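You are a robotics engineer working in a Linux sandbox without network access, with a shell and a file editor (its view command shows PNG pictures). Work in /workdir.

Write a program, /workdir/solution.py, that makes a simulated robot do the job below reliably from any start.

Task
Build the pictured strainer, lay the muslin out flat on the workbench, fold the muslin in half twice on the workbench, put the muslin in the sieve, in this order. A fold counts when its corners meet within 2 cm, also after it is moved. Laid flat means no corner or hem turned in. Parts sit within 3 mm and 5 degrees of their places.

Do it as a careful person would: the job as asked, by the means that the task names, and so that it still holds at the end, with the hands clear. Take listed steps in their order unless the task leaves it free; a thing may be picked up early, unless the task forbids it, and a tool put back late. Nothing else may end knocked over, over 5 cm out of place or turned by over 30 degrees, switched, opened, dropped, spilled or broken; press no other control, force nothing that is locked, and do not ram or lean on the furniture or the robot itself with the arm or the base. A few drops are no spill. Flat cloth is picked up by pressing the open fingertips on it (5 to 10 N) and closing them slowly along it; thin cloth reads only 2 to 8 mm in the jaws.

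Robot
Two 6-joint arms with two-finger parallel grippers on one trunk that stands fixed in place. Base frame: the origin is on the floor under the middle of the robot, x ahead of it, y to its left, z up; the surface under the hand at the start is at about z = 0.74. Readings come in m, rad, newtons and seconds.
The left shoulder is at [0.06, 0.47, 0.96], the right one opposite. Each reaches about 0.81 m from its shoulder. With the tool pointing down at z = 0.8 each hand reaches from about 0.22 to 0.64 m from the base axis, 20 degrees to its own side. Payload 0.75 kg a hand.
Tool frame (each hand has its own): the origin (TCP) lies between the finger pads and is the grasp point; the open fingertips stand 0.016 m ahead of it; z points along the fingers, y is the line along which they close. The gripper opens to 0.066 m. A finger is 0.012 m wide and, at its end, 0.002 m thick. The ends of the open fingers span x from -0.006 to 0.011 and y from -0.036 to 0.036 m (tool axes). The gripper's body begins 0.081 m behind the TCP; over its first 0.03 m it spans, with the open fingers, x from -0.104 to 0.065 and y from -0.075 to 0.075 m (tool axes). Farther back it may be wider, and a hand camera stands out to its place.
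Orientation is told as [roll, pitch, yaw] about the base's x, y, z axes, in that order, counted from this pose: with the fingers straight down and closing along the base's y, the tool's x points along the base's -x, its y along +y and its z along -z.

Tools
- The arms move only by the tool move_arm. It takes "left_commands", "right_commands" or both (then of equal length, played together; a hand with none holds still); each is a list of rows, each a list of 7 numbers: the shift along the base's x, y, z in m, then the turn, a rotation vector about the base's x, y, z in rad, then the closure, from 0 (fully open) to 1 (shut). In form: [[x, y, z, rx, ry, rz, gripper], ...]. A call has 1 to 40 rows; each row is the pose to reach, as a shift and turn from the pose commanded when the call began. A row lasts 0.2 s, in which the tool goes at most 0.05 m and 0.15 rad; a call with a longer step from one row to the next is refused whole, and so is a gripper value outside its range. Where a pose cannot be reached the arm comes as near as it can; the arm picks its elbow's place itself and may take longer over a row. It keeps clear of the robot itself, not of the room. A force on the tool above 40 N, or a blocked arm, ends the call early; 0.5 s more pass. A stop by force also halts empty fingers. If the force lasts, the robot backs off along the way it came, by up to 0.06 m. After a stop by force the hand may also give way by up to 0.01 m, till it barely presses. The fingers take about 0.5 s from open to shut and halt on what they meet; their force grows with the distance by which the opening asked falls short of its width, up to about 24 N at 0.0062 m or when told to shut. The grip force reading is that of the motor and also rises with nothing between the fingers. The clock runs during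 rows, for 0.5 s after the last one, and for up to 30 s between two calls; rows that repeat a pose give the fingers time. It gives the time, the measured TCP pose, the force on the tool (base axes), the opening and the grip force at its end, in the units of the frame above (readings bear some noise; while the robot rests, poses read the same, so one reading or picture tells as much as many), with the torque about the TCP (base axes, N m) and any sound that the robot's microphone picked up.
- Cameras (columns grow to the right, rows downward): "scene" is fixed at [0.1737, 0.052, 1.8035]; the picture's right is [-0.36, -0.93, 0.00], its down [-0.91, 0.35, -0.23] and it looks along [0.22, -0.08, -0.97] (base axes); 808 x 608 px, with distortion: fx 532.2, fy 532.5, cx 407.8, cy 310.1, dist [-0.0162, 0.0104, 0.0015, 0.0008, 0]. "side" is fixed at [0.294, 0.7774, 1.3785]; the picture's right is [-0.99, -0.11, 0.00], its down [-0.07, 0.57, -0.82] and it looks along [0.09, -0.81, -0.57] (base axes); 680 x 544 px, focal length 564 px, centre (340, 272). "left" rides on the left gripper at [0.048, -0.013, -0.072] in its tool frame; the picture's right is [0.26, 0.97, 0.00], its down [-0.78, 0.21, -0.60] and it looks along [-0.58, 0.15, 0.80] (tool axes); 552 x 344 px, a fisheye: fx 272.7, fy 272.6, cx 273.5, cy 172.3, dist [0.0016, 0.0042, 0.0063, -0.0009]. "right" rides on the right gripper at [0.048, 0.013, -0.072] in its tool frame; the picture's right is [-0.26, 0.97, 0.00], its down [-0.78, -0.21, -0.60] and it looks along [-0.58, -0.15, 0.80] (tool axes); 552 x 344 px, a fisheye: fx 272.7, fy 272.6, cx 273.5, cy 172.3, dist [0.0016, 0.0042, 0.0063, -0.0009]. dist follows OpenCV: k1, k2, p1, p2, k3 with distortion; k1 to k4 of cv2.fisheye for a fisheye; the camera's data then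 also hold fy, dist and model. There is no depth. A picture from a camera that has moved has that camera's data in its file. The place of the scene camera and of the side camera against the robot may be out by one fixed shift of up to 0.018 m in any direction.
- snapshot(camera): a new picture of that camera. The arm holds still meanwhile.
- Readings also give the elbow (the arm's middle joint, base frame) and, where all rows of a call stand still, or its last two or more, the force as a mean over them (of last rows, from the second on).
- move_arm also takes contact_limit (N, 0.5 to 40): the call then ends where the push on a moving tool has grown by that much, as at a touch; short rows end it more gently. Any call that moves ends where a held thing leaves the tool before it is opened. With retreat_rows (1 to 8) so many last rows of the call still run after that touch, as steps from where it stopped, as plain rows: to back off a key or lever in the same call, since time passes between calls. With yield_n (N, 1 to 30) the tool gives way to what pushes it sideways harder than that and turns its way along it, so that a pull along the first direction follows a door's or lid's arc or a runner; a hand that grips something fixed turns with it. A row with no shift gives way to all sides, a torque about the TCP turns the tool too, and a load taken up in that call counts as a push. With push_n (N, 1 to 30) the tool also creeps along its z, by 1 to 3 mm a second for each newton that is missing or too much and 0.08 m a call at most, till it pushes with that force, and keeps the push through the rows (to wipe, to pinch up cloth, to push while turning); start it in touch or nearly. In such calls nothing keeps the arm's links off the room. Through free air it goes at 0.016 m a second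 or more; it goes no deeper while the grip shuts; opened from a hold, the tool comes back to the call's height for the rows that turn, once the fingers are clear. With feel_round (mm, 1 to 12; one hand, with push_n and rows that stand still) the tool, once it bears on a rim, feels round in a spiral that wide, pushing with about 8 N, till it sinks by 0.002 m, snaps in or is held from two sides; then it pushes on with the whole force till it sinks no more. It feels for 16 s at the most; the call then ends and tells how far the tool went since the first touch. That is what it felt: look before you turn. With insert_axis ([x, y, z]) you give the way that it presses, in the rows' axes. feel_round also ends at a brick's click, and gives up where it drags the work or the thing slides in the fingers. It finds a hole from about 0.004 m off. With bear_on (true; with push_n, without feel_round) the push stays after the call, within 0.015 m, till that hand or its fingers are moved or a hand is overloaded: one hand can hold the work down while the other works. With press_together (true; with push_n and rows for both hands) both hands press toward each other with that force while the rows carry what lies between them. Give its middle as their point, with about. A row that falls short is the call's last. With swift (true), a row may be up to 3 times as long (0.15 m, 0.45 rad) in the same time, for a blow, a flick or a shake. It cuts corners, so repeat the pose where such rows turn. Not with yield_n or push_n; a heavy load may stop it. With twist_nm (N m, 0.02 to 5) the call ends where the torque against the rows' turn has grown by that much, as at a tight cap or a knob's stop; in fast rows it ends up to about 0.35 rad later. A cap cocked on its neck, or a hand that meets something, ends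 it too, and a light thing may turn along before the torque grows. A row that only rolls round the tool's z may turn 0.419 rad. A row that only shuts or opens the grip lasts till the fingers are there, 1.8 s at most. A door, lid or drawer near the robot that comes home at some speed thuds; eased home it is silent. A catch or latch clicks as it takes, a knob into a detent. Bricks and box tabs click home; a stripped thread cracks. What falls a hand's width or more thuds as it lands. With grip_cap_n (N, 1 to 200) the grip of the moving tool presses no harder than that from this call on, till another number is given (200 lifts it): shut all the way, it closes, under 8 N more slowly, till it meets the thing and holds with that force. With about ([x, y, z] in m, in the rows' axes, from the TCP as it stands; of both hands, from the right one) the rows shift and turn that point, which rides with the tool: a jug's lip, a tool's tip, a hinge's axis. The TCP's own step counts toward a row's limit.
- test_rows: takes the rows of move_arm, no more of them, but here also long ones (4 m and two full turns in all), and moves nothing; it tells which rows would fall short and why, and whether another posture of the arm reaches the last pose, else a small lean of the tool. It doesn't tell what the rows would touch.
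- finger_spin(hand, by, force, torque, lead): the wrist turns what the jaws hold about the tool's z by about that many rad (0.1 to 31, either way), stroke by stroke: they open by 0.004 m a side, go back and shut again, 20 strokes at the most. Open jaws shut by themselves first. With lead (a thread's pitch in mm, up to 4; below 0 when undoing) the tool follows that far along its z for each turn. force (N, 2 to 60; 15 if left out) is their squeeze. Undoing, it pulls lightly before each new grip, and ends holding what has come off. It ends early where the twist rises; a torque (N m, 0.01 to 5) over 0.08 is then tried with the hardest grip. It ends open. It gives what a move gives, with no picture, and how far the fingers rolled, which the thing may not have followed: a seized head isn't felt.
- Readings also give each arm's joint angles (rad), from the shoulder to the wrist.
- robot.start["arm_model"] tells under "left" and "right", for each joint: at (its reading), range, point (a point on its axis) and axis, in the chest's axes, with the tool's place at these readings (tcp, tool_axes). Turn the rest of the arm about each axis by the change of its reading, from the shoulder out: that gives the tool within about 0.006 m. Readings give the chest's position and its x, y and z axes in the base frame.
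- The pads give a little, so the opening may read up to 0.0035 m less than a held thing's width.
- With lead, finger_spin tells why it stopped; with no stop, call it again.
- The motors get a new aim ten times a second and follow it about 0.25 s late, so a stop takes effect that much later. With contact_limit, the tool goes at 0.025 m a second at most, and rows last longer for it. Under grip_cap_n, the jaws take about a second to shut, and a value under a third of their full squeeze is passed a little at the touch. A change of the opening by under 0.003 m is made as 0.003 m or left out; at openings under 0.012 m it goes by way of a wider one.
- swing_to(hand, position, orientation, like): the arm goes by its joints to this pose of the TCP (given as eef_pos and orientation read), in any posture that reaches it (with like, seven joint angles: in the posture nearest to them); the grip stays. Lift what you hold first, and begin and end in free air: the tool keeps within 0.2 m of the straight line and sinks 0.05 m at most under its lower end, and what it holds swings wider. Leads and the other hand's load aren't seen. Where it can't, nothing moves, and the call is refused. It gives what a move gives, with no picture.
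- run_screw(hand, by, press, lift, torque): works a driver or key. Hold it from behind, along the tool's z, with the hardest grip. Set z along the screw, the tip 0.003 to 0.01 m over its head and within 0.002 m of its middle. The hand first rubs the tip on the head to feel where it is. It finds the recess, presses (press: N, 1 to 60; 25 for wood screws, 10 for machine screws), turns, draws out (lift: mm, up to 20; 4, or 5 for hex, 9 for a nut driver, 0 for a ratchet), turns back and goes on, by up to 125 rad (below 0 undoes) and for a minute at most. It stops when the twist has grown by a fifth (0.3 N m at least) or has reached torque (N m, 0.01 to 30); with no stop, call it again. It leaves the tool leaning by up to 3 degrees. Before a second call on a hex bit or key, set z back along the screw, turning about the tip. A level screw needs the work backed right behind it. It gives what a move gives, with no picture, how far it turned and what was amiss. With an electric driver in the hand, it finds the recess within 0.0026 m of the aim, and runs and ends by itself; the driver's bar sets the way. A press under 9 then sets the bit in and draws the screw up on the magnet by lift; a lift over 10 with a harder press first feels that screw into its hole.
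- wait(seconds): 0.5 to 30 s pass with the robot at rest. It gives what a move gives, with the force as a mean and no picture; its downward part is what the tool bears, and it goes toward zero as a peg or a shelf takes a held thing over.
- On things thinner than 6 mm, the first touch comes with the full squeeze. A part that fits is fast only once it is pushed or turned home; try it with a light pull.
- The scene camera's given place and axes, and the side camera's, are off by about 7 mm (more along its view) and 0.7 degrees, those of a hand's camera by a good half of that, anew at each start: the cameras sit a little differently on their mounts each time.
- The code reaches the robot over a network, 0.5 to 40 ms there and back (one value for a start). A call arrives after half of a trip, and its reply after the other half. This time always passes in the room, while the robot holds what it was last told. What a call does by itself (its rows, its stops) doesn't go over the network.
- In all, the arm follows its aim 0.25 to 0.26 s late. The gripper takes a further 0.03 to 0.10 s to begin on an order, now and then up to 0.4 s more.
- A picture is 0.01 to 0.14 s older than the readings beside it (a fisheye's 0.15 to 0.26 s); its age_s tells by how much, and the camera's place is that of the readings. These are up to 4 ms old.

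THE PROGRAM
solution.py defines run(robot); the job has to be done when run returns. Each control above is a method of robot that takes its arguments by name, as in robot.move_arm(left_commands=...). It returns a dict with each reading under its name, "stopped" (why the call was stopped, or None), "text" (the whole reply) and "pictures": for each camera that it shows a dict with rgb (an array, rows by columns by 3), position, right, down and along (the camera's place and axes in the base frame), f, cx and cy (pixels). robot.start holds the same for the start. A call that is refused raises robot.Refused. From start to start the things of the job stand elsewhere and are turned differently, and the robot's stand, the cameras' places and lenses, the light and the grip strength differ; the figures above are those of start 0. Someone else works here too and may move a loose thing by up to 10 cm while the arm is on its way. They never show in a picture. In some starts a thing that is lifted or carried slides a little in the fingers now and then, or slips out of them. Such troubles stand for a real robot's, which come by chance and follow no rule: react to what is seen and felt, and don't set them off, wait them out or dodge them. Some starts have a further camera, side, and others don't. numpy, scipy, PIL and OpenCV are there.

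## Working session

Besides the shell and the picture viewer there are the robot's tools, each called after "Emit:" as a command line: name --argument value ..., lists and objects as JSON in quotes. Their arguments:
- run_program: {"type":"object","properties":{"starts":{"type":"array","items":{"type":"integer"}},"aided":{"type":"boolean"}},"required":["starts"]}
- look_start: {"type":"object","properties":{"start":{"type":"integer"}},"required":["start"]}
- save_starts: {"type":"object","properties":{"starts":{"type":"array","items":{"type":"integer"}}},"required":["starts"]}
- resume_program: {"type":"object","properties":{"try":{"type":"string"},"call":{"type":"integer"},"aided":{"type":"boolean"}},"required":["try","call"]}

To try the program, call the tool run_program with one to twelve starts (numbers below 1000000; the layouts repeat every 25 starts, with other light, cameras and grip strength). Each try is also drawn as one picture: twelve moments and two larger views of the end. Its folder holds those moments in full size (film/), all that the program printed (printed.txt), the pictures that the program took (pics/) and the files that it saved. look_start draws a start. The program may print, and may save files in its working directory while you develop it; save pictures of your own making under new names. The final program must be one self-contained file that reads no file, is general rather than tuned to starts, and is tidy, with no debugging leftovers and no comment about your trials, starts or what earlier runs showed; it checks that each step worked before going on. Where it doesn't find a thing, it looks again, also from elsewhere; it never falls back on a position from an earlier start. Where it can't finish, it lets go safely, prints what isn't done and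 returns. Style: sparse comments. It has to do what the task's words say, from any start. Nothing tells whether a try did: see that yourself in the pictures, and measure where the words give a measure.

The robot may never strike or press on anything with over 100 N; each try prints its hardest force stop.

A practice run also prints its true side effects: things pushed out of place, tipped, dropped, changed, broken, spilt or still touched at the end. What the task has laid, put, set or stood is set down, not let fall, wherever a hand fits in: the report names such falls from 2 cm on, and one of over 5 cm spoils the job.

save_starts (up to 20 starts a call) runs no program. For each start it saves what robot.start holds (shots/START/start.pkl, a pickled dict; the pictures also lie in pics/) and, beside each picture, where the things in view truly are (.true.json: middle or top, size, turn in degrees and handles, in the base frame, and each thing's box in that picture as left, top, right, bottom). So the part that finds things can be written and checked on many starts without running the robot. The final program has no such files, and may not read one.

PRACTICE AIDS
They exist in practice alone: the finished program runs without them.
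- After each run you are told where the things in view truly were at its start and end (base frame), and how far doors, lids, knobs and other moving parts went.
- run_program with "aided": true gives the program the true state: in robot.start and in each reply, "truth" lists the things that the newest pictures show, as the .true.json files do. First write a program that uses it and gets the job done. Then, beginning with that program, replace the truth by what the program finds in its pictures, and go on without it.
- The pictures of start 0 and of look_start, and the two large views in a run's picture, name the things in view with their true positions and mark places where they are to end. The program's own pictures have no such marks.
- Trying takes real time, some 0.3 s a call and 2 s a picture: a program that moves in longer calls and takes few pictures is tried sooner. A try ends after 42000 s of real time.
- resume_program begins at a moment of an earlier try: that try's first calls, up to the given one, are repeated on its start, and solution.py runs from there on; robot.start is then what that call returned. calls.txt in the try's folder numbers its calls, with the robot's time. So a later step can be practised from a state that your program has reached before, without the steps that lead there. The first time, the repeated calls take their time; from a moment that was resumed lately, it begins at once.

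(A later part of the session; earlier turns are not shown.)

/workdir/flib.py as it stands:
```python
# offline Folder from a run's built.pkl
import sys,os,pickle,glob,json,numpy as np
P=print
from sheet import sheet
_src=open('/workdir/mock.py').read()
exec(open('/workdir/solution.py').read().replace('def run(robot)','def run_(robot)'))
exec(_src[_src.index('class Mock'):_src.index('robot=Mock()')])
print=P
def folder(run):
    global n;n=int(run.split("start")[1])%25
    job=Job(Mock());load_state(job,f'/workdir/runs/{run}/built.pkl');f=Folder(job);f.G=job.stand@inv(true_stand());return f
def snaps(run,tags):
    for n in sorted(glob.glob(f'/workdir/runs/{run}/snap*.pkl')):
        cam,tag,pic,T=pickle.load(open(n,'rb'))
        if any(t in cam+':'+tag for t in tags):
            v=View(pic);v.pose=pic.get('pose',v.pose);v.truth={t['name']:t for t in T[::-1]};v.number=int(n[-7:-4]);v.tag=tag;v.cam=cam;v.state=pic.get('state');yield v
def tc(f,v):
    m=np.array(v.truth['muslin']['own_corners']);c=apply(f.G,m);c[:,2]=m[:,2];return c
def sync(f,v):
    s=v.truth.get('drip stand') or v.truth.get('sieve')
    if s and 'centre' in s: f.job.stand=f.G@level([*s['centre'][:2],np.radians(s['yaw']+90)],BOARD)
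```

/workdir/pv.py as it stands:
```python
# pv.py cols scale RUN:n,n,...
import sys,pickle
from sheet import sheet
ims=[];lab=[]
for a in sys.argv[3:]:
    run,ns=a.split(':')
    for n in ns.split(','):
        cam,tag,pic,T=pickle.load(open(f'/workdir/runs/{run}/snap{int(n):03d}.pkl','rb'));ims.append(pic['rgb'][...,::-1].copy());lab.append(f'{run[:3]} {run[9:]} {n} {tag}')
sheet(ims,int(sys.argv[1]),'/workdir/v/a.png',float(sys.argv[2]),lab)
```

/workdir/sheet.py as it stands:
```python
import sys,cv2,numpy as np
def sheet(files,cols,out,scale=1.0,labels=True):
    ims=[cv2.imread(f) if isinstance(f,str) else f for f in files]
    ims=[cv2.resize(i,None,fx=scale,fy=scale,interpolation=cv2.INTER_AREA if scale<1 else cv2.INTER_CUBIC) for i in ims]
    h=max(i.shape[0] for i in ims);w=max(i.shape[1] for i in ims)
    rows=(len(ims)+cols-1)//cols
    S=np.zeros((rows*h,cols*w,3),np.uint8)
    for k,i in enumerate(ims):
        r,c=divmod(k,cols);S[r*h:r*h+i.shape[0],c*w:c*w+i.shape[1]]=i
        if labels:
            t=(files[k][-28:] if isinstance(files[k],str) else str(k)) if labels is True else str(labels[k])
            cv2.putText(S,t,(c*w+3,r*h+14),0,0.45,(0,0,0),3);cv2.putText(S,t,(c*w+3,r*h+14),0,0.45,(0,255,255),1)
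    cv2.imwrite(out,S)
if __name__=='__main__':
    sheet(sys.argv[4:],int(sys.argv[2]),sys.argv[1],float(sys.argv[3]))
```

```bash
cd /workdir && ./eg.sh 076 "pinch B|raised|rolled|held2|RAW2"; cat src/dev.py src/main.py; cat vv.py st.py eg.sh
```

```text
== 27:  pinch B0 r1.9 t61 s-34; raised 1.9 tilt 0.57 [-42 -35 8] [-70 -50 1]; raised 1.9 tilt 0.57 [-25 -52 12] [-86 -84 25]; rolled 1.5 tilt -0.13 [-19 -61 21] [-88 -76 3]; held2 1.5 tilt -0.14 [-25 -55 12] [-101 -56 4];RAW2 [-7 -6] [58 -92] [-19 -91] z [1 16 13 4] gap 109 109;
== 28:  pinch B0 r2.0 t23 s0; raised 2.0 tilt 0.83 [-27 43 55] [-11 4 66]; raised 2.0 tilt 0.85 [-26 46 32] [-14 9 64]; rolled 1.8 tilt 0.01 [-41 37 35] [-18 -3 44]; held2 1.8 tilt -0.01 [-37 39 27] [-17 -4 34];RAW2 [8 2] [14 9] [43 -24] z [1 14 15 38] gap 49 62;
== 30:  pinch B0 r2.2 t46 s0; raised 2.2 tilt 0.84 [-42 14 67] [-49 1 70]; raised 2.2 tilt 0.85 [-43 21 55] [-52 15 58]; rolled 2.2 tilt 0.0 [-41 5 58] [-50 -13 55]; held2 2.2 tilt 0.0 [-40 -2 49] [-46 -15 50];RAW2 [-4 -2] [3 14] [-1 5] z [1 1 1 4] gap 18 18;
== 33:  pinch B0 r2.8 t73 s0; raised 2.8 tilt 0.83 [-75 -22 51] [-45 -38 21]; raised 2.8 tilt 0.84 [-80 2 36] [-67 -25 25]; rolled 2.8 tilt 0.01 [-79 -24 28] [-62 -39 8]; held2 2.8 tilt -0.01 [-78 -25 25] [-67 -34 5];RAW2 [12 1] [-5 -1] [-5 -5] z [2 7 4 18] gap 18 21;
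== 36:  pinch B0 r8.3 t48 s0; raised 7.8 tilt 0.84 [-54 6 53] [-51 2 68]; raised 7.8 tilt 0.85 [-56 12 43] [-53 12 60]; rolled 8.3 tilt 0.02 [-51 18 30] [-54 -2 45]; held2 8.3 tilt 0.0 [-58 6 26] [-58 -1 29];RAW2 [-2 4] [3 -13] [7 -10] z [5 9 27 30] gap 18 28;
== 39:  pinch B0 r2.8 t53 s0; raised 2.8 tilt 0.83 [-53 -10 54] [-53 -34 44]; raised 2.8 tilt 0.84 [-57 4 51] [-59 -28 47]; rolled 2.8 tilt 0.01 [-54 -18 38] [-51 -31 10]; held2 2.8 tilt 0.0 [-56 -20 24] [-57 -32 5];RAW2 [-1 0] [9 -9] [0 -9] z [9 11 17 24] gap 13 17;
== 41: 
== 44:  pinch B0 r1.7 t50 s0; pinch B1 r2.2 t38 s0; raised 2.2 tilt 0.85 [-58 24 44] [-44 16 56]; raised 2.2 tilt 0.86 [-44 30 18] [-45 13 42]; rolled 2.2 tilt 0.01 [-21 29 9] [-45 9 34]; held2 2.2 tilt 0.01 [-16 29 2] [-45 12 25];RAW2 [-7 2] [36 -39] [5 -20] z [3 1 2 14] gap 59 59;


import pickle, os
np.set_printoptions(linewidth=200, suppress=True, precision=4)
LOG=[]
KNOWN={}
def print(*a):
    with open('log.txt','a') as f: f.write(' '.join(str(x) for x in a)+'\n')
def note_truth(T):
    legs=[t for t in T if t['name']=='bamboo leg']
    if legs: KNOWN['legs']=legs
    KNOWN.update({t['name']:t for t in T[::-1]})
_look=Rig.look
def look(self,arm=None,tag=''):
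    name=arm.name if arm else 'scene'
    r=self.robot.snapshot(camera=name);T=r.get('truth') or []
    if not KNOWN: note_truth(self.robot.start.get('truth') or [])
    note_truth(T)
    view=View(r['pictures'][name])
    if arm: view.pose=arm.pose@arm.mount
    elif self.scene_pose is not None: view.pose=self.scene_pose
    import sys
    tag=tag or sys._getframe(1).f_code.co_name
    LOG.append(1);view.number=len(LOG);view.truth=T
    state={a.name:dict(pose=a.pose,q=a.q,errors=a.errors,mount=a.mount,width=a.width) for a in self.arms}
    pickle.dump((name,tag,dict(r['pictures'][name],pose=view.pose,state=state,calls=CALLS[0]),T),open('snap%03d.pkl'%len(LOG),'wb'))
    return view
Rig.look=look
def side(rig,tag=''):
    try: r=rig.robot.snapshot(camera='side')
    except rig.robot.Refused: return
    LOG.append(1);pickle.dump(('side',tag,r['pictures']['side'],r.get('truth') or []),open('snap%03d.pkl'%len(LOG),'wb'))
CALLS=[0]
_take=Rig.take
def take(self,reply):
    self.clock=reply['clock']
    import re,sys
    where=[]
    fr=sys._getframe(1)
    while fr: where.append(fr.f_code.co_name);fr=fr.f_back
    where='<'.join(w for w in where if w not in('send','play','move','go','travel','run','<module>'))[:28]
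    if reply['stopped']: print('   STOP',round(reply['clock'],1),where,reply['stopped'][8:52])
    for m in re.findall(r'(\w+) hand out of reach[^(]*\(([^)]*)',reply['text']): 
        if reply['clock']>DEV.get('short',0)+3: print('   SHORT',round(reply['clock'],1),where,m[0],m[1][:30])
        DEV['short']=reply['clock']
    return _take(self,reply)
Rig.take=take
def save_state(job,name='state.pkl'):
    pickle.dump(dict(arms={a.name:(a.errors,a.mount,a.nominal) for a in job.rig.arms},scene=job.rig.scene_pose,stand=job.stand,board=job.board,known=KNOWN),open(name,'wb'))
def load_state(job,name):
    d=pickle.load(open(name,'rb'))
    for a in job.rig.arms: a.errors,a.mount,a.nominal=d['arms'][a.name]
    job.rig.scene_pose,job.stand,job.board=d['scene'],d['stand'],d['board'];KNOWN.update(d['known'])
def true_stand():
    s=KNOWN['drip stand'];return level([*s['centre'][:2],np.radians(s['yaw']+90)],BOARD)
def dev_leg(b,view,corner):
    if 'legs' not in KNOWN: return ''
    S=true_stand();want=np.array([corner[0]*.0875,corner[1]*.0875,SOCKET_FLOOR+LEG/2])
    d,t=min(((apply(inv(S),t['centre'])-want,t['tilt']) for t in KNOWN['legs']),key=lambda x:norm(x[0]))
    return 'TRUE',(d*1000).round(1),t
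def dev_sieve(b,view):
    t=[t for t in view.truth if t['name']=='sieve' and 'centre' in t]
    if not t: return ''
    t=t[0];S=true_stand()
    return 'TRUE',(apply(inv(S),t['centre'])*1000).round(1),t['tilt'],wrap(t['yaw']-KNOWN['drip stand']['yaw'],90),t['foot_top_z']

def start_no():
    import re
    return int(re.search(r'start(\d+)',os.getcwd())[1])
def quick(job):
    name=f'/workdir/states/{start_no()}.pkl'
    if os.path.exists(name): load_state(job,name);job.park()
    else: job.calibrate();save_state(job)
def mus():
    m=KNOWN['muslin'];return np.array(m['own_corners']),m.get('lies_open')
def true_corners(f):
    G=f.job.stand@inv(true_stand());c=apply(G,mus()[0]);c[:,2]=mus()[0][:,2];return c
def try_build(job):
    job.calibrate();save_state(job)
    b=Builder(job)
    try: b.legs();b.sieve()
    except Failure as e:
        print('FAIL',e);job.rig.jaws({a:0.06 for a in job.rig.arms});job.park()
    save_state(job,'built.pkl')
    print('end',job.rig.clock)
def mm(x): return np.round(np.asarray(x)*1000).astype(int)

import itertools
DEV={}
def ordered(f,box):
    c=true_corners(f);ways=[np.roll(c[::d],k,0) for d in (1,-1) for k in range(4)]
    return min(ways,key=lambda x:np.sum(np.minimum(norm(x[:,:2]-box),.15)))
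def dev_pinch(f,grasps,how):
    for arm in grasps: f.rig.look(arm,'pinched')
    c=true_corners(f);name=[n+str(w.index(how)) for n,w in (('H',AT_HEM),('T',TOP_LAYER),('B',BOTH_LAYERS)) if how in w][0]
    print('  pinch',name,*[f'{a.name[0]}{a.width*1000:.1f} t{np.sort(mm(norm(c-a.tip)))[0]} s{np.degrees(f.grips[a].skew):.0f}' for a,(T,e) in grasps.items()],'#',len(LOG))
def dev_hang(f):
    f.rig.look(None,'hang');side(f.rig,'hang');c=true_corners(f);out=[]
    for a in f.rig.arms:
        i=np.argmin(norm(c-a.tip));b=min([(i+1)%4,(i-1)%4],key=lambda m:c[m,2]);out.append(norm(c[b]-a.tip))
    print('  hang',mm(out),'f',*[round(float(np.dot(a.force[:2],f.leftward))) for a in f.rig.arms])
def dev_state(f,patch,box,flaws):
    if f.rig.clock>DEV.get('limit',1e9): raise Failure('time')
    if patch.area<.5*SIDE**2: return print('state',round(f.rig.clock),mus()[1],'#',len(LOG))
    c=ordered(f,box);d=norm(c[:,:2]-box-.004*unit(box.mean(0)-box))
    print('state',round(f.rig.clock),mus()[1],*[f'{mm(x)}/{mm(y)}z{mm(p[2]-BENCH)}' for x,y,p in zip(flaws,d,c)],'at',mm(f.local(box[0])-f.local(f.home)),'#',len(LOG))
def dev_half(f,tips,flaws,leads):
    c=true_corners(f);low=c[np.argsort(c[:,2])[:2]];low=low[np.argsort(-low[:,1])];p=np.array([t.p for t in tips])
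    print('  half',mm(flaws),'lead',mm(leads),'w',mm(f.local(p[0])-f.local(f.home))[1],'off',mm(f.local(low[:,:2])-f.local(p)).ravel(),'#',len(LOG))
    DEV['low']=[int(np.argmin(norm(c-p))) for p in low]
def dev_save(job): save_state(job)
def dev_tips(f,tag):
    f.rig.look(None,tag);c=true_corners(f);a,b=DEV.get('low',(0,1));d=(b-a)%4;c=c[[a,(a-d)%4,(b+d)%4,b]];loc=f.local(c[:,:2])
    if tag.endswith('1'): print(tag.upper(),round(f.rig.clock),'L',mm(loc[1]-loc[0]),'R',mm(loc[2]-loc[3]),'z',mm(c[:,2]-BENCH),'#',len(LOG))
    else: print(tag.upper(),round(f.rig.clock),mm(loc[0]-f.local(f.home if tag!='end' else f.job.stand[:2,3])),*mm(loc[1:]-loc[0]),'z',mm(c[:,2]-BENCH),'gap',mm(norm(loc[:,None]-loc).max()),mm(norm(c[:,None]-c).max()),'#',len(LOG))
def trace_build(*a):
    with open('build.txt','a') as f: f.write(' '.join(str(x) for x in a)+'\n')
def resumed(robot,run='031'):
    old=pickle.load(open(f'/workdir/shots/{start_no()%25}/start.pkl','rb'))
    robot.start['pictures']=old['pictures']
    for k in old: robot.start.setdefault(k,old[k])
    job=Job(robot);load_state(job,f'/workdir/runs/{run}_start{start_no()}/built.pkl')
    f=Folder(job);job.rig.clock=0
    f.follow_strainer();f.home=f.choose_home();f.withdraw()
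    return f
def measure(f,xy):
    arm=f.right;T=f.hands.stances({arm:f.wish(arm,xy,0.0)})[arm];f.visit({arm:shifted(T,0.03*UP)},grip=0.9);f.rig.go(arm,shifted(T,0.008*UP),step=0.015);z=[]
    for n in (5,15):
        f.rig.play({arm:[T]*3},forces={arm:[-0.7*n*UP,-n*UP,-n*UP]},dogged=True);z.append(round((arm.tip[2]-BENCH)*1000,1))
    f.rig.go(arm,shifted(T,0.03*UP),step=0.015,gain=0);return [float(x) for x in z]

def dev_held(f):
    for a in f.rig.arms: f.rig.look(a,'held')
    c=true_corners(f);B=f.bench[:3,:3]
    print('  held',*[a.name[0]+' '+' '.join(str(mm((p-a.tip)@B)) for p in c[np.argsort(c[:,2])] if norm(p-a.tip)<.07) for a in f.rig.arms])
def dev_inspect(f,box,ks,tag):
    ends={arm:Corner(box[k],unit(box.mean(0)-box[k] if len(ks)<2 else unit(box[k-1]-box[k])+unit(box[k-3]-box[k])),slant=arm.side*np.pi/4*(len(ks)>1)) for arm,k in ks.items()}
    if not f.can_pinch(ends): return print('  no inspect')
    f.visit({arm:shifted(T,0.04*UP-0.02*at(T[:2,2],0.0)-0.017*e) for arm,(T,e) in f.grasps(ends,AT_HEM[0]).items()},grip=0.0)
    for arm in ends: f.rig.look(arm,tag)
    f.withdraw(*ends)
def layers(f):
    c=true_corners(f);a,b=DEV.get('low',(0,1));d=(b-a)%4;return c[[a,(a-d)%4,(b+d)%4,b]]
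def dev_low(f,spot):
    a=f.left;f.rig.look(a,'low');p=apply(a.pose,[0,a.width/2,TIP]);print('  low',mm([*(f.local(p[:2])-spot),p[2]-BENCH]),'tips',*[mm([*(f.local(c[:2])-spot),c[2]-BENCH]) for c in layers(f)])
def dev_scooped(f):
    a=f.left;f.rig.look(a,'pinched')
    print('  scooped',round(a.width*1000,1),*[mm((p-a.tip)@a.pose[:3,:3]) for p in layers(f)],'#',len(LOG))
def dev_jut(f,tip,goal,box):
    print('  jutted',mm(f.local(tip)-f.local(goal)),'true',mm(f.local(layers(f)[0,:2])-f.local(goal)),round(np.degrees(heading(box[1]-box[0])-heading(-f.leftward))),'#',len(LOG))
def endgame(f):
    f.second_fold();dev_tips(f,'fold2')
    f.pick_up();f.carry();f.rig.look(f.left,'inspect3');f.withdraw();dev_tips(f,'end');print('DONE',f.in_sieve())
    trace_build('  end', dev_sieve(None, f.rig.look()), [dev_leg(None, None, c)[1:] for c in CORNERS])
def from_strip(robot,run):
    f=resumed(robot,run);c=true_corners(f);o=np.argsort(-c[:,1]);a=min(o[:2],key=lambda k:c[k,2]);DEV['low']=[a,[k for k in o[2:] if (k-a)%2][0]]
    dev_tips(f,'fold1');return f
def dev_count():
    DEV['count']=DEV.get('count',0)+1;return True
def failed(e):
    import traceback;print('FAIL',repr(e),[(x.name,x.lineno) for x in traceback.extract_tb(e.__traceback__)])

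report=print
def dev_begin(w):
    if isinstance(w,Folder):
        save_state(w.job,'built.pkl');print('built',round(w.rig.clock),'home',mm(w.local(w.home)));DEV['limit']=w.rig.clock+LIMIT
def dev_end(job):
    print('DONE',round(job.rig.clock));trace_build('  end', dev_sieve(None, job.rig.look()), [dev_leg(None, None, c)[1:] for c in CORNERS])
LIMIT=380

def _slip(self):
    import sys;print('  SLIP',sys._getframe(1).f_code.co_name)
Slip.__init__=_slip

VARS={}
def var(name,default):
    return VARS.get(name,default)
def dev_wings(f,tag,along):
    a=f.right;f.rig.look(a,tag);f.rig.look(None,tag);c=layers(f)
    print('  '+tag,round(a.width*1000,1),'tilt',round(yaw_and_tilt(a.pose)[1]@along,2),*[mm([*(f.local(p[:2])-f.local(a.tip[:2])),p[2]-BENCH]) for p in c[2:]],'#',len(LOG))


STEPS = ['building the strainer', 'laying the muslin out flat', 'folding it in half twice', 'putting it in the sieve']


def run(robot):
    job, worker = Job(robot), None
    try:
        for kind in Builder, Folder:
            worker = kind(job)
            dev_begin(worker)
            worker.work()
    except Exception as trouble:
        failed(trouble)
        report(f"Not done: {', '.join(STEPS[job.done:])} ({trouble}).")
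        for step in ([worker.put_down] if worker else []) + [job.park]:
                step()
    dev_end(job)
# vv.py cols tags RUNNO[_startN].. : crops around the cloth
from flib import *
ims=[];lab=[]
for n in sys.argv[3:]:
  for r in sorted(glob.glob(f'/workdir/runs/{n}*')):
    for v in snaps(os.path.basename(r),sys.argv[2].split(',')):
        if v.cam in('left','right'): im=v.rgb[::-1,::-1,::-1][90:,60:-60].copy()
        else:
            u=v.project(np.array(v.truth['muslin']['centre']));k=1.3 if v.cam=='side' else 1.15;x,y=int(u[0]-85*k),int(u[1]-50*k);im=cv2.resize(v.rgb[y:y+int(100*k),x:x+int(170*k),::-1],(432,254),interpolation=cv2.INTER_CUBIC)
        g=cv2.GaussianBlur(im.astype(float),(0,0),.8 if v.cam[0]!='s' else 1.6);im=np.uint8(np.clip(g+1.2*(g-cv2.GaussianBlur(g,(0,0),10)),0,255))
        ims.append(im);lab.append(f'{n[:3]} {r.split("start")[1]} {v.number} {v.tag}')
c=int(sys.argv[1]);sheet(ims,c,'/workdir/v/a.png',min(1.1,3.6/c),lab)
# st.py cols scale RUN:n,n|tag,.. ... : bench-frame plan views of scene snaps with true corners
from flib import *
ims=[];lab=[]
for arg in sys.argv[3:]:
    run,ns=arg.split(':');f=folder(run)
    tags=[t for t in ns.split(',') if not t.isdigit()];nums=[int(t) for t in ns.split(',') if t.isdigit()]
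    for v in snaps(run,['scene:']):
        if v.number not in nums and v.tag not in tags: continue
        u,w=np.mgrid[.16:-.28:-.001,-.08:-.56:-.001];im=sample(v.rgb,v.project(at(f.world(np.stack([u,w],-1)),BENCH+.003)))[...,::-1].copy()
        g=im.astype(float);im=np.uint8(np.clip(g+2.0*(g-cv2.GaussianBlur(g,(0,0),6)),0,255)*.9)
        if 'muslin' in v.truth:
            for c in tc(f,v):
                a,b=f.local(c[:2]);cv2.circle(im,(int((-.08-b)*1000),int((.16-a)*1000)),3,(0,0,255),-1)
        ims.append(im);lab.append(f'{run[9:]} {v.number} {v.tag}')
sheet(ims,int(sys.argv[1]),'/workdir/v/a.png',float(sys.argv[2]),lab)
#!/bin/bash
# eg.sh RUNNO [pattern]: endgame summary
cd /workdir
for d in runs/$1_start*; do echo -n "== ${d##*start}: "; grep -E "${2:-^built|RAW1|FOLD2|END|shade|scooped|FAIL|Not}" $d/log.txt | tr -s ' ' | sed -E 's/ home.*//; s/\[ /[/g; s/np.(float|int)64//g; s/^(FOLD2|END|RAW2) [0-9]+ \[[^]]*\]/\1/; s/ # [0-9]+//' | cut -c1-100 | tr '\n' ';'; echo; done
```

```bash
cd /workdir && python3 vv.py 5 right:raised,right:rolled,right:held2,scene:fold2 076
```

```text
(no output)
```

View /workdir/v/a.png

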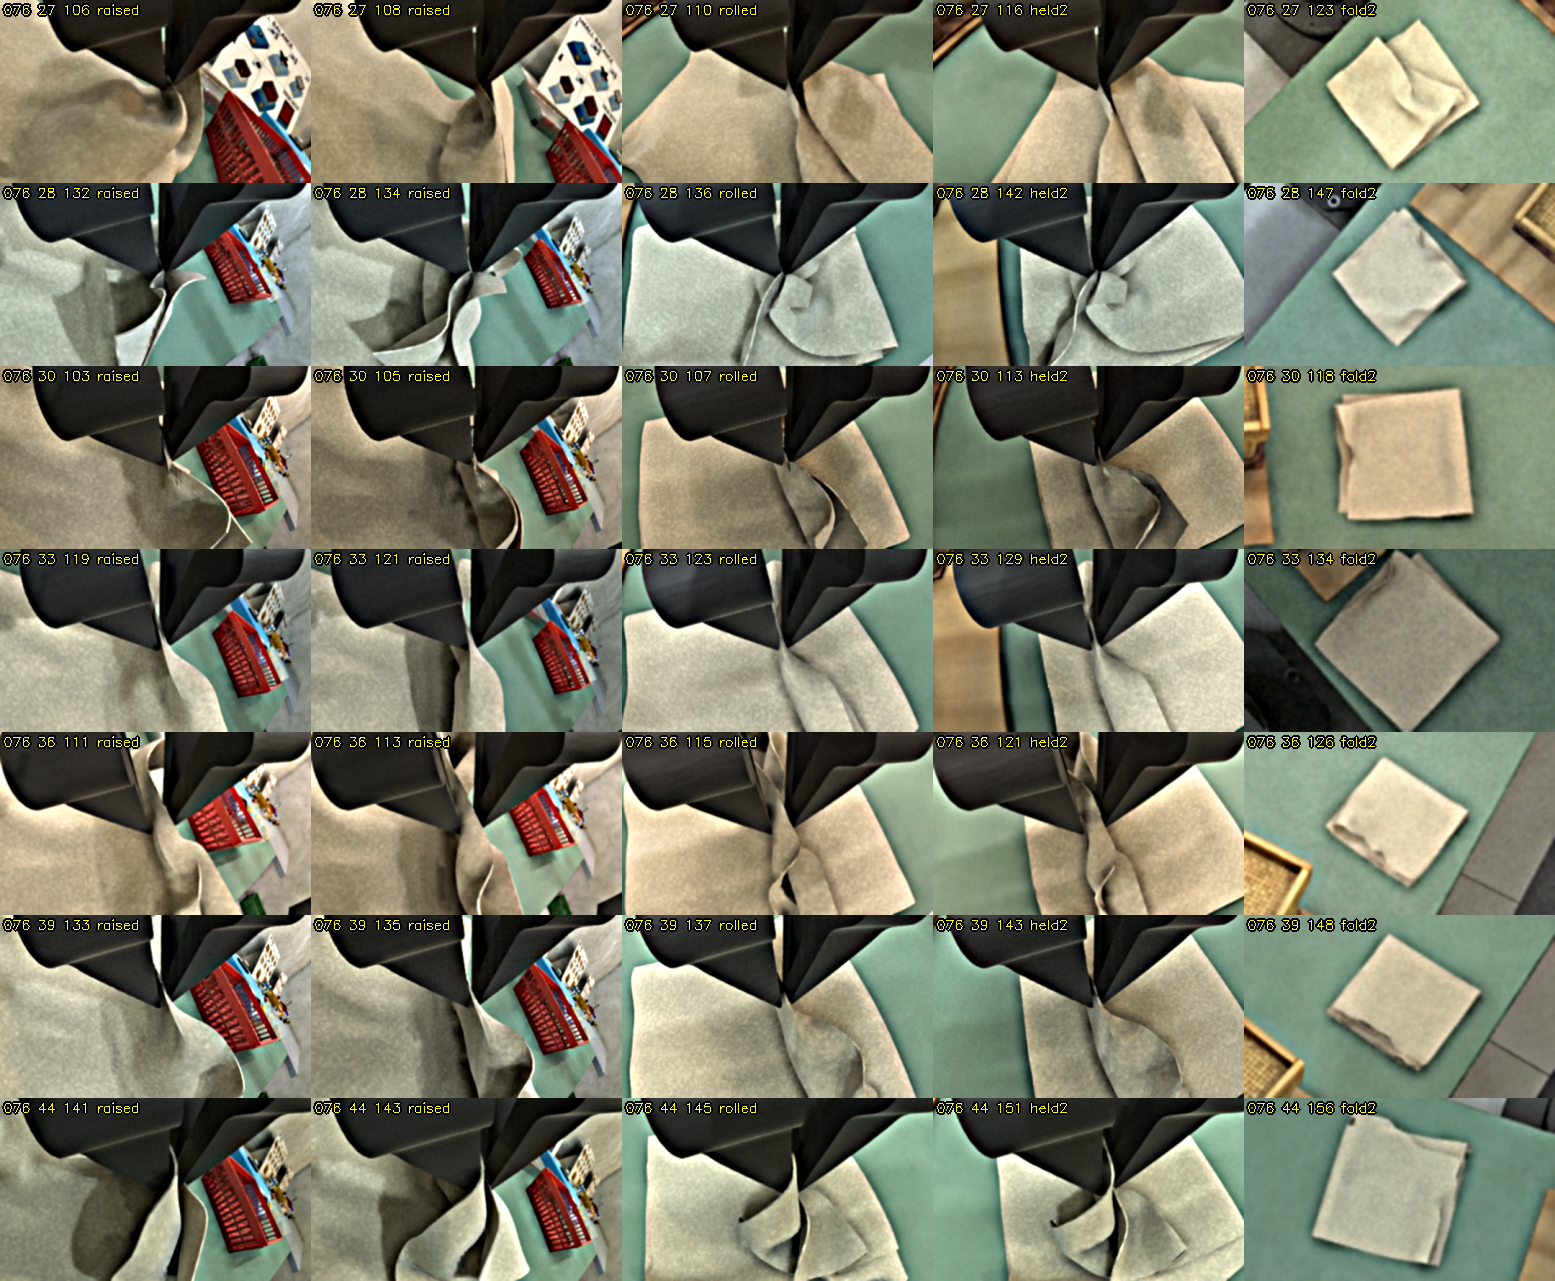

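```bash
cd /workdir && cat src/build.py
```

```text
RACK = [(-0.126, w) for w in (-0.15, -0.09, -0.03, 0.03)]
SEAT = BOARD + 0.111
DEPTH = SOCKET_TOP - SOCKET_FLOOR
CORNERS = ((1, -1), (1, 1), (-1, -1), (-1, 1))
GRIP = 0.049
LEVEL = [0.01, 0.01, 0.0015, 0.006, 0.006, 0.05]
RING = Outline.join([circle(DEPTH * UP, 0.0111, RISE, 48), circle(DEPTH * UP, 0.0168, STEP, 48)])


def leaning(p, yaw, lean):
    return frame(spin(2, yaw) @ spin(1, -lean) @ DOWN, p)


def strain_at(arm, T, rise):
    """How awkward it is for an arm to work at a pose and above it: stretched out, or with its wrist nearly straight."""
    cost = 0.0
    for P in (T, shifted(T, rise * UP)):
        q = arm.ik(P)
        if not arm.reaches(P, 0.03) or q[4] < 0.33:
            return np.inf
        cost = max(cost, 0.7 * (0.95 - q[2]), 0.5 * (0.6 - q[4]))
    return cost


def plumb(T, p):
    """T stood upright at p by the least turn."""
    axis = np.cross(T[:3, 2], UP)
    return frame(rot(unit(axis) * np.arcsin(min(norm(axis), 1))) @ T[:3, :3], p)


def turned_like(T, other):
    """The same square, by whole quarter turns nearest to another."""
    return T @ quarter(round(heading((inv(T) @ other)[:, 0]) / (np.pi / 2)))


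def sieve_hull(T):
    return apply(T, np.vstack([square(SIEVE, z, STEP).points for z in (0, SIEVE_TALL)]))


class Builder:
    def __init__(self, job):
        self.job, self.rig = job, job.rig
        self.planted, self.racked, self.taken = [], list(RACK), {}

    def slot(self, place):
        return apply(self.job.board, [*place, 0])

    def socket(self, corner):
        return apply(self.job.stand, [corner[0] * SOCKET, corner[1] * SOCKET, SOCKET_FLOOR])

    def behind_legs(self, view, hidden):
        for corner in self.planted:
            cover(view, leg_hull(frame(np.eye(3), self.socket(corner))), hidden)
        return hidden

    def see_held_leg(self, view, arm, held):
        """The leg's pose in the hand, where it may have slid or pivoted about the closing line."""
        across = unit(np.cross([0, 1, 0], held[:3, 2]))
        leg = arm.pose @ frame(np.column_stack([across, np.cross(held[:3, 2], across), held[:3, 2]]), held[:3, 3])
        fits = []
        for shift, slide, pivot in ((0.002, 0.007, 0.04), (0.007, 0.025, 0.3)):
            fits.append(fit_leg(view, leg, inv(held)[2, 3], (shift, 0.002), slide, (0.04, pivot)))
            if fits[0][1] > 0.8:
                break
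        leg, seen = fits[0] if fits[-1][1] < fits[0][1] + 0.1 else fits[-1]
        return inv(arm.pose) @ leg, seen

    def see_ring(self, view, floor, hidden, span):
        ring, seen = settle_on(view, RING, frame(np.eye(3), floor), [0.003] * 2 + [1e-5] * 4, [(span, 0.0005)] * 2 + [FIXED] * 4, hidden, (3, 2))
        return ring[:3, 3], seen

    def see_socket(self, view, corner, hidden, span):
        """Where the hand's camera has a socket's floor, or None."""
        middle = [corner[0] * SOCKET, corner[1] * SOCKET, SOCKET_FLOOR]
        pivot = frame(np.eye(3), middle)
        grid = [(span, 0.0015), (span, 0.0015), FIXED, FIXED, FIXED, (4 * span, 0.012)]
        both = Outline.join([STAND_EDGES.moved(inv(pivot)), RING])
        rough, share = settle_on(view, both, self.job.stand @ pivot, [0.01, 0.01, 0.0005, 0.003, 0.003, 0.05], grid, self.behind_legs(view, hidden))
        floor, seen = self.see_ring(view, rough[:3, 3], hidden, 0.0015)
        trace_build('  socket', view.number, round(share, 2), round(seen, 2), (rough[:3, 3] - self.socket(corner)) * 1000)
        if share + seen < 0.8:
            return None
        self.job.stand = level(flat(rough @ inv(pivot)), BOARD)
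        return floor if seen > 0.4 else rough[:3, 3]

    def things(self, but=None):
        """Points on the legs that stand about."""
        feet = [self.socket(c) for c in self.planted] + [self.slot(p) for p in self.racked if p != but]
        return np.reshape([p + z * UP for p in feet for z in (0.04, 0.06, 0.08, 0.1, 0.115)], (-1, 3))

    def best_yaw(self, arm, foot, lean, things):
        """Cost and yaw of the best way to have a leaning hand round a leg that stands at a place."""
        ways = [(np.inf, 0.0)]
        for aside in np.arange(-1.0, 1.01, 0.2):
            T = leaning(foot + GRIP * UP, arm.bearing(foot) + aside, lean)
            cost = strain_at(arm, T, 0.09)
            if np.isfinite(cost):
                room = min(clearance(shifted(T, z * UP), things) for z in (0, 0.02))
                ways.append((cost + 0.2 * abs(aside) + 30 * max(0.02 - room, 0), arm.bearing(foot) + aside))
        return min(ways)

    def plan_leg(self, corner):
        """Arm, place in the rack, lean and yaw for taking a leg to a socket."""
        ways = []
        for arm in self.rig.arms:
            for lean in np.arange(0.1, 0.8, 0.06):
                cost = self.best_yaw(arm, self.socket(corner), lean, self.things())[0] + 0.5 * lean + 2 * max(lean - 0.45, 0)
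                for place in self.racked * bool(np.isfinite(cost)):
                    more, yaw = self.best_yaw(arm, self.slot(place), lean, self.things(place))
                    ways.append((cost + 0.5 * more, arm, place, lean, yaw))
        best = min(ways, key=lambda way: way[0], default=[np.inf])
        if not np.isfinite(best[0]):
            raise Failure('no leg is in reach for one of the sockets')
        trace_build('corner', corner, best[1].name, round(best[3], 2), self.rig.clock, best[0])
        return best[1:]

    def clear_off(self, arm, width=0.046):
        self.rig.jaws({arm: width})
        self.rig.go(arm, shifted(arm.pose, max(BOARD + LEG + 0.03 - arm.p[2], 0.01) * UP))

    def take_leg(self, arm, foot, yaw, lean):
        """Grips a standing leg and lifts it; gives its pose in the hand."""
        rig, leg = self.rig, frame(rotz(yaw), foot)
        above = leaning(foot + (LEG + 0.03) * UP, yaw, lean)
        rig.go(arm, shifted(arm.pose, max(above[2, 3] - arm.p[2], 0) * UP), above, step=0.048, grip=0.35)
        for span in (0.012, 0.004):
            view = rig.look(arm)
            leg, seen = fit_leg(view, leg, 0.0, (span, span), 0.004, (0.0, 0.0), 0.012)
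            if seen < 0.6:
                askew = fit_leg(view, frame(rotz(yaw), foot), 0.006, (0.004, 0.004), 0.004, (0.24, 0.24), 0.012)
                leg, seen = askew if askew[1] > seen + 0.08 else (leg, seen)
            trace_build('  leg seen', round(seen, 2), (leg[:3, 3] - foot) * 1000)
            if seen < 0.45:
                return None
            grasp = leaning(at(apply(leg, GRIP * UP), foot[2] + GRIP), yaw, lean)
            if apart(arm.pose, grasp)[0] > 0.002:
                rig.go(arm, shifted(grasp, max(arm.p[2] - grasp[2, 3], 0) * UP), grasp, step=0.025)
        rig.jaws({arm: 0}, 3)
        if not 0.014 < arm.width < 0.022:
            return None
        held, self.taken[arm] = inv(arm.pose) @ leg, arm.pose
        held = nudge([0, 0, 0, np.arctan(held[1, 2] / held[2, 2]), 0, 0]) @ held
        held[1, 3] = 0
        rig.go(arm, shifted(arm.pose, 0.025 * UP), step=0.012)
        return held

    def survey_socket(self, arm, held, corner, lean):
        """Holds the leg over or beside its socket, where the hand's camera sees the ring; gives the socket's floor."""
        rig, floor = self.rig, self.socket(corner)
        cost, yaw = self.best_yaw(arm, floor, lean, self.things())
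        if not np.isfinite(cost):
            return None
        view = rig.look(arm)
        hidden = cover(view, leg_hull(arm.pose @ held), fingers(view))
        over = plumb(level([0, 0, yaw - yaw_and_tilt(arm.pose)[0]]) @ arm.pose @ held, floor + 0.052 * UP) @ inv(held)

        def merit(T):
            pixels = view.project(apply(arm.pose @ inv(T), RING.points + floor))
            return np.mean(view.inside(pixels, 8) & (sample(hidden, pixels[None])[0] == 0)) - 4 * apart(T, over)[0]

        spots = [shifted(over, rotz(yaw) @ [a, b, 0]) for a in np.arange(-0.03, 0.021, 0.01) for b in np.arange(-0.03, 0.031, 0.01)]
        spot = max((T for T in spots if arm.reaches(T, 0.02) and gap_to(T, self.things()) > 0.014), key=merit, default=over)
        path = np.linspace((arm.pose @ held)[:3, 3], (spot @ held)[:3, 3], 30)
        crowded = norm((path[:, None] - self.things())[..., :2]).min(initial=1.0) < 0.045
        lifted = shifted(arm.pose, max(BOARD + (LEG + 0.025 if crowded else 0.065) - path[0, 2], 0) * UP)
        rig.go(arm, lifted, shifted(spot, ((lifted - spot)[2, 3] if crowded else 0.008) * UP), spot)
        view = rig.look(arm)
        return self.see_socket(view, corner, cover(view, leg_hull(arm.pose @ held), fingers(view)), 0.012)

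    def align_leg(self, arm, held, floor, aside):
        """Brings the held leg plumb over a socket, with an offset; gives its pose in the hand and the pose it is to have."""
        leg = plumb(arm.pose @ held, floor)
        self.rig.go(arm, *(shifted(leg, z * UP) @ inv(held) for z in (0.052, DEPTH + 0.016)), step=0.02)
        for k in range(7):
            view = self.rig.look(arm)
            held, seen = self.see_held_leg(view, arm, held)
            if arm.width < 0.014 or seen < 0.4:
                return None
            now = arm.pose @ held
            ring, sure = self.see_ring(view, floor, cover(view, leg_hull(now), fingers(view)), 0.005)
            floor = ring if sure > 0.45 else floor
            leg, off = plumb(now, floor + aside), now[:3, 3] - floor - aside
            trace_build('  hover', view.number, round(seen, 2), round(sure, 2), 'off', off * 1000, 'held', held[:3, 3] * 1000, 'tilt', np.degrees(now[:2, 2]), dev_leg(self, view, CORNERS[len(self.planted)]))
            if k == 6 or (norm(off[:2]) < 0.0006 + 0.0001 * k and DEPTH + 0.002 < off[2] < DEPTH + 0.013 and norm(now[:2, 2]) < 0.02):
                return held, leg
            self.rig.ease_down(arm, shifted(leg, (DEPTH + 0.007) * UP) @ inv(held))

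    def sink_leg(self, arm, held, leg):
        """Works the held leg down with a light, circling push, since a hard one wedges it; gives how high its foot stays."""
        def height():
            return (arm.pose @ held - leg)[2, 3]

        for _ in range(4):
            top = height()
            radius = np.array([-0.004, 0.002] if top > DEPTH - 0.006 else [-0.002, 0.001])
            helix = [[*toward(0.9 * k) * radius * min(0.5 + k / 10, 1, 14 - k), max(top - 0.002 - 0.0005 * k, 0)] for k in range(15)]
            self.rig.play({arm: [shifted(leg, rotz(arm.bearing(arm.p)) @ d) @ inv(held) for d in helix]}, forces={arm: [-1.5 * UP] * 15})
            held = self.see_held_leg(self.rig.look(arm), arm, held)[0]
            trace_build('  felt', (arm.pose @ held - leg)[:3, 3] * 1000)
            if height() < 0.006 or top - height() < 0.002:
                break
        return height()

    def wedged(self, arm, held, floor):
        """Whether the socket hangs on the held leg, with its floor at this place in the hand."""
        view = self.rig.look(arm)
        return self.see_ring(view, apply(arm.pose, floor), cover(view, leg_hull(arm.pose @ held), fingers(view)), 0.005)[1] > 0.65

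    def insert_leg(self, arm, held, corner, lean):
        """Gets the held leg's foot into a socket; gives the pose that it is to have and its height above that, or None if it is lost."""
        leg = lowest = None
        for aside in (0.0, 0.0, 0.0015, -0.0015, 0.0, 0.003, -0.003, 0.0):
            floor = self.survey_socket(arm, held, corner, lean)
            if leg is not None and self.wedged(arm, held, (inv(lowest) @ leg)[:3, 3]):
                self.rig.go(arm, shifted(lowest, 0.015 * UP), lowest, step=0.008, gain=0)
                return leg, DEPTH - 0.01
            if floor is None and arm.width > 0.014:
                self.job.relocate()
            aside *= at(toward(arm.bearing(arm.p)), 0.0)
            aligned = floor is not None and self.align_leg(arm, held, floor, aside)
            if arm.width < 0.014:
                return None
            if aligned:
                held, leg = aligned[0], shifted(aligned[1], -aside)
                self.rig.go(arm, shifted(leg, aside + (DEPTH - 0.01) * UP) @ inv(held), step=0.004, gain=0)
                trace_build('  probe', (arm.pose @ held - leg)[:3, 3] * 1000)
                height, lowest = self.sink_leg(arm, held, leg), arm.pose
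                if height < DEPTH - 0.005:
                    return leg, height
                self.rig.go(arm, shifted(leg, aside + (DEPTH + 0.016) * UP) @ inv(held), step=0.008)
        raise Failure('a leg does not go into its socket')

    def plant_leg(self, arm, held, corner, lean):
        rig, inserted = self.rig, self.insert_leg(arm, held, corner, lean)
        if inserted is None:
            return False
        leg, height = inserted
        for k in range(3):
            rig.jaws({arm: 0.026}, 2)
            if height < 0.009 or k == 2:
                break
            T, seen = fit_leg(rig.look(arm), shifted(leg, height / 2 * UP), DEPTH, (0.005, 0.005), height / 2 + 0.004, (0.1, 0.1), DEPTH)
            trace_build('  caged', round(seen, 2), (T - leg)[2, 3] * 1000)
            if seen < 0.5 or T[2, 3] - leg[2, 3] < 0.007:
                break
            rig.jaws({arm: 0}, 2)
            height = self.sink_leg(arm, inv(arm.pose) @ T, leg)
        self.clear_off(arm)
        return self.stands(arm, leg)

    def stands(self, arm, leg):
        """Whether a leg stands at its place, as the hand's camera has it from above or from further back."""
        middle, back = apply(leg, LEG / 2 * UP), -toward(arm.bearing(arm.p))
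        for away in (0.0, 0.13, 0.18):
            if away:
                self.rig.go(arm, shifted(arm.pose, 0.02 * UP), peer(arm, middle + at(away * back, 0.2), middle))
            T, seen = fit_leg(self.rig.look(arm), leg, 0.0, (0.004 + 0.02 * away,) * 2, 0.025, (0.06, 0.06), DEPTH)
            trace_build('  planted', round(seen, 2), (T[:3, 3] - leg[:3, 3]) * 1000, np.degrees(T[:2, 2]), away)
            if seen > 0.6 and abs(T[2, 3] - leg[2, 3]) < 0.015:
                return True
        return False

    def legs(self):
        missed = []
        while len(self.planted) < 4:
            corner = CORNERS[len(self.planted)]
            arm, place, lean, yaw = self.plan_leg(corner)
            self.job.park(self.rig.other(arm))
            held = self.take_leg(arm, self.slot(place), yaw, lean)
            if held is not None or missed.count(place) > 1:
                self.racked.remove(place)
            if held is not None and self.plant_leg(arm, held, corner, lean):
                self.planted.append(corner)
            else:
                missed.append(place)
                self.clear_off(arm)
                self.job.relocate()

    def see_sieve(self, view, T, grid, sigma, hidden):
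        return settle_on(view, sieve_outline(apply(inv(T), view.eye)), T, sigma, grid, hidden, (6, 4, 3, 2))

    def sieve_grips(self, sieve):
        """Ways to carry the sieve by a wall: cost, arm, its pose in the sieve, and the sieve's quarter turns on the legs."""
        seat = shifted(self.job.stand, (SEAT - BOARD) * UP)
        legs = np.array([self.socket(c)[:2] for c in self.planted])
        for arm in self.rig.arms:
            for wall in range(4):
                for yaw in (0, np.pi):
                    local = quarter(wall) @ frame(rotz(yaw), [0, SIEVE - SIEVE_WALL / 2, SIEVE_TALL - 0.003])
                    for k in range(4):
                        ends = [sieve @ local, seat @ quarter(k) @ local]
                        twist = [abs(wrap(heading(T[:, 0]) - arm.bearing(T[:3, 3]))) for T in ends]
                        if max(twist) < 1.4 and norm(legs - ends[0][:2, 3]).min() > 0.11:
                            for lean in np.arange(0, 0.8, 0.06):
                                hand = leaning(np.zeros(3), 0, lean)
                                cost = 0.5 * strain_at(arm, ends[0] @ hand, 0.15) + strain_at(arm, ends[1] @ hand, 0.05)
                                yield cost + 0.6 * lean + 0.1 * sum(twist) + 0.3 * apart(*ends)[1], arm, local @ hand, k

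    def watch(self, arms, sieve, span):
        """Follows the sieve and the stand with the scene camera and some hands' cameras together; gives the sieve's pose."""
        views = [self.rig.look(arm) for arm in arms] + [self.rig.look()]
        self.view = views[-1]
        for _ in range(2):
            fit, stand = self.fit_strainer(views, sieve, span)
            self.counts = sweep(views[-1], [inv(views[-1].pose) @ fit], sieve_outline(apply(inv(fit), views[-1].eye)))[0].round(3)
            if sweep(views[-1], [inv(views[-1].pose) @ fit], sieve_outline(apply(inv(fit), views[-1].eye)))[0] > 0.06:
                self.job.stand = stand
                return fit
            trace_build('  unsure', self.view.number, self.counts, dev_sieve(self, self.view))
            sieve, span = turned_like(find_sieve(views[-1], sieve[2, 3])[0], sieve), 0.008
        raise Slip

    def fit_strainer(self, views, sieve, span):
        masks = [fingers(view) for view in views]
        grid = [(span, 0.002)] * 3 + [(4 * span, 0.015)] * 2 + [FIXED]
        sieve, _ = self.see_sieve(views[0], sieve, grid, [0.005] * 3 + [0.03] * 3, masks[0])
        stand, sights = self.job.stand, []
        for k, (view, mask) in enumerate(zip(views, masks)):
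            def eye(x, k=k, view=view):
                return inv(view.pose @ nudge(x[9 + 6 * k:15 + 6 * k]))

            def base(x, eye=eye):
                return eye(x) @ stand @ level(x[6:9])

            under = cover(view, sieve_hull(sieve), mask.copy())
            sights += [(view, sieve_outline(apply(inv(sieve), view.eye)), mask, lambda x, eye=eye: eye(x) @ sieve @ nudge(x)),
                       (view, STAND_EDGES, self.behind_legs(view, under.copy()), base)]
            if view.fisheye:
                sights.append((view, legs_outline(apply(inv(stand), view.eye)), under, base))
        sigma = [0.005] * 3 + [0.03] * 3 + [0.003, 0.003, 0.02] + ([0.002] * 3 + [0.008] * 3) * (len(views) - 1) + [0.0005] * 6
        x = refine(sights, np.zeros(len(sigma)), sigma, (6, 4, 3, 2))[0]
        return sieve @ nudge(x), stand @ level(x[6:9])

    def misplaced(self, sieve):
        """How far each of the sieve's holes is from its place on the legs."""
        seat = turned_like(shifted(self.job.stand, (SEAT - BOARD) * UP), sieve)
        holes = at(np.array(CORNERS) * SOCKET, 0.0)
        E = inv(seat) @ sieve
        trace_build('  watch', self.view.number, self.counts, 'off', (sieve - seat)[:3, 3] * 1000, np.degrees(rotvec(E[:3, :3])), dev_sieve(self, self.view))
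        return seat, apply(sieve, holes) - apply(seat, holes)

    def take_sieve(self):
        """Grips the sieve by a wall; gives the arm, its pose in the sieve, and the sieve's quarter turns on the legs."""
        rig = self.rig
        sieve, seen = find_sieve(rig.look())
        cost, arm, local, turns = min(self.sieve_grips(sieve), key=lambda way: way[0], default=[np.inf] * 4)
        if not np.isfinite(cost):
            return None
        trace_build('sieve', seen, arm.name, cost, local[:3, 3], turns, rig.clock)
        rig.go(arm, shifted(sieve @ local, 0.17 * UP), shifted(sieve @ local, 0.1 * UP), step=0.048, grip=0.45)
        for height in (0.032, 0.0):
            view = rig.look(arm)
            new, seen = self.see_sieve(view, sieve, [(0.012, 0.001), (0.012, 0.001), FIXED, FIXED, FIXED, (0.036, 0.006)], LEVEL, fingers(view))
            trace_build('  seen', seen, (new - sieve)[:3, 3] * 1000, np.degrees(rotvec(new[:3, :3] @ sieve[:3, :3].T)))
            if seen < (0.28 if apart(new, sieve)[0] < 0.004 + 0.1 * height else 0.48):
                break
            sieve = new
            rig.go(arm, shifted(sieve @ local, (arm.pose - sieve @ local)[2, 3] * UP), shifted(sieve @ local, height * UP), step=0.01 + height / 2)
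            if rig.halted:
                break
        else:
            rig.jaws({arm: 0}, 3)
            trace_build('  width', arm.width)
            if 0.004 < arm.width < 0.013:
                self.taken[arm] = arm.pose
                return arm, inv(sieve) @ arm.pose, turns
        self.clear_off(arm, 0.036)
        return None

    def lower_sieve(self, arms, local, aside):
        """Lines the held sieve up over the legs and works it down part of the way; gives its seat, its offsets and the hand's pose in it."""
        arm = arms[1]
        for i in range(6):
            sieve = self.watch(arms, arm.pose @ inv(local), 0.004 if i else 0.008)
            seat, off = self.misplaced(sieve)
            local = inv(sieve) @ arm.pose
            if norm((off - aside)[:, :2]).max() < 0.0015 + 0.0002 * i and np.ptp(off[:, 2]) < 0.004 and off[:, 2].max() < 0.04:
                break
            self.rig.ease_down(arm, shifted(seat, aside + 0.033 * UP) @ local)
        goal = shifted(seat, aside + 0.005 * UP)
        self.rig.go(arm, goal @ local, step=0.005, gain=0)
        for radius in (0.0035, 0.006, 0.0):
            sieve = self.watch(arms, arm.pose @ inv(local), 0.008)
            seat, off = self.misplaced(sieve)
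            if off[:, 2].max() < 0.013 or not radius:
                return seat, off, inv(sieve) @ arm.pose
            circling = [level(radius * min(k / 4, 1, 5 - k / 4) * np.r_[toward(0.9 * k), 4 * np.sin(0.55 * k)]) for k in range(1, 21)]
            self.rig.play({arm: [goal @ T @ local for T in circling]}, gain=0)

    def mount_sieve(self, arm, local, turns):
        """Sets the held sieve on the legs while the other hand's camera watches; tells whether it sits."""
        rig, stand, watcher = self.rig, self.job.stand, self.rig.other(arm)
        rig.go(arm, shifted(arm.pose, 0.03 * UP), shifted(arm.pose, 0.16 * UP), step=0.02)
        if arm.width < 0.004:
            self.clear_off(arm)
            return False
        post = peer(watcher, apply(stand, [-0.26, 0.2 * watcher.side, 0.26]), apply(stand, [0, 0, 0.07]))
        rig.move({arm: [shifted(stand, (SEAT - BOARD + 0.048) * UP) @ quarter(turns) @ local], watcher: [post]})
        for k in range(9):
            if arm.width < 0.004:
                break
            seat, off, local = self.lower_sieve((watcher, arm), local, 0.003 * (k > 0) * at(toward(1.4 + 2.4 * k), 0.0))
            if off[:, 2].max() < 0.013:
                rig.go(arm, shifted(seat, -0.001 * UP) @ local, step=0.005, gain=0)
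                rig.jaws({arm: 0.036}, 2)
                rig.go(arm, shifted(arm.pose, 0.08 * UP))
                sieve = self.watch((watcher, arm), seat, 0.006)
                seat, off = self.misplaced(sieve)
                if np.abs(off[:, 2]).max() < 0.009 and norm(off[:, :2]).max() < 0.008:
                    return True
                rig.go(arm, sieve @ local, step=0.025)
                rig.jaws({arm: 0}, 3)
            rig.go(arm, shifted(arm.pose, 0.025 * UP), shifted(seat, 0.04 * UP) @ local, step=0.01)
        else:
            raise Failure('the sieve does not go on the legs')
        self.clear_off(arm)
        return False

    def sieve(self):
        for _ in range(8):
            self.job.relocate()
            hold = self.take_sieve()
            with contextlib.suppress(Slip):
                if hold and self.mount_sieve(*hold):
                    self.job.park()
                    trace_build('  end', dev_sieve(self, self.rig.look()), [dev_leg(self, None, c)[1:] for c in CORNERS])
                    return
            self.put_down()
        raise Failure('the sieve is not on the legs')

    def work(self):
        self.job.calibrate()
        dev_save(self.job)
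        self.legs()
        self.sieve()

    def put_down(self):
        """Takes a part that is still in a hand back to where it was taken from."""
        for arm, T in self.taken.items():
            if arm.grip == 1 and arm.width > 0.004:
                self.job.park(self.rig.other(arm))
                self.rig.go(arm, *(shifted(P, (SEAT + 0.1 - P[2, 3]) * UP) for P in (arm.pose, T)), shifted(T, 0.03 * UP), step=0.025)
                self.rig.go(arm, T, step=0.006, gain=0)
                self.clear_off(arm, 0.036)
```

```bash
cd /workdir && head -22 runs/076_start41/build.txt | cut -c1-170; python3 pv.py 3 1.0 076_start41:36,37,39,40,42,65
```

```text
corner (1, -1) left 0.46 52.5 0.3611146701816728
  leg seen 0.9 [ 2.071  -4.4299 -3.199 ]
  leg seen 0.93 [ 1.8465 -2.5849 -2.2937]
  socket 21 0.61 0.85 [4.7989 0.9228 0.9973]
  hover 22 0.53 0.71 off [ 2.9885  1.8463 42.7281] held [20.0541  2.7634 43.153 ] tilt [-3.2825 -0.6004] ('TRUE', array([ 2.2,  2.7, 37.5]), 4)
  hover 23 0.58 0.77 off [-3.6514 -0.0333 38.5071] held [20.4371  1.6978 35.3785] tilt [-9.4542  8.242 ] ('TRUE', array([ 2.1,  0.7, 26.5]), 5)
  hover 24 0.67 0.8 off [-0.3532 -1.5224 30.4202] held [20.8272  1.2667 34.308 ] tilt [-0.5825  0.9416] ('TRUE', array([12.6, -7.9, 17.5]), 14)
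  hover 25 0.53 0.94 off [-2.5291  1.3425 31.0336] held [21.5313  2.2659 31.6299] tilt [ 2.4589 -2.3767] ('TRUE', array([15.3, -7.1, 16.5]), 18)
  hover 26 0.41 0.57 off [-1.1843  0.9707 30.5265] held [24.0314  3.2258 29.1028] tilt [ 3.2463 -3.6568] ('TRUE', array([ 19.2, -10.3,  14.5]), 25)
  hover 27 0.73 0.69 off [-3.0082  1.8994 27.218 ] held [29.3518  2.9804 28.197 ] tilt [ 5.7539 -4.2832] ('TRUE', array([ 20.2, -10.3,  13.5]), 23)
  hover 28 0.69 0.64 off [-2.6517  1.2603 26.2231] held [30.5548  3.0811 27.6502] tilt [ 3.7238 -2.3847] ('TRUE', array([17.2, -8.2, 14.5]), 19)
  probe [ 3.6319 -2.8464 23.584 ]
  felt [-5.4956  4.3424 19.5295]
  felt [-3.6965 11.7172  3.5101]
  planted 0.28 [ 4.0342  1.6882 22.7864] [3.8439 2.7415] 0.0
  planted 0.33 [ 5.9534  0.9609 16.6194] [ 0.687  -2.4689] 0.13
  planted 0.46 [ 3.9992 -1.7118 -0.4425] [3.5377 3.0807] 0.18
relocate 0.88125 0.8939393939393939 [0. 0.] [-0.1232 -0.0124]
corner (1, -1) left 0.28 108.8 0.2815055136691058
  leg seen 0.6 [ 2.063   2.037  -0.2824]
  leg seen 0.86 [ 2.0229 -5.6991 -2.6194]
  socket 38 0.63 0.67 [ 3.0934  1.0622 -0.0163]
```

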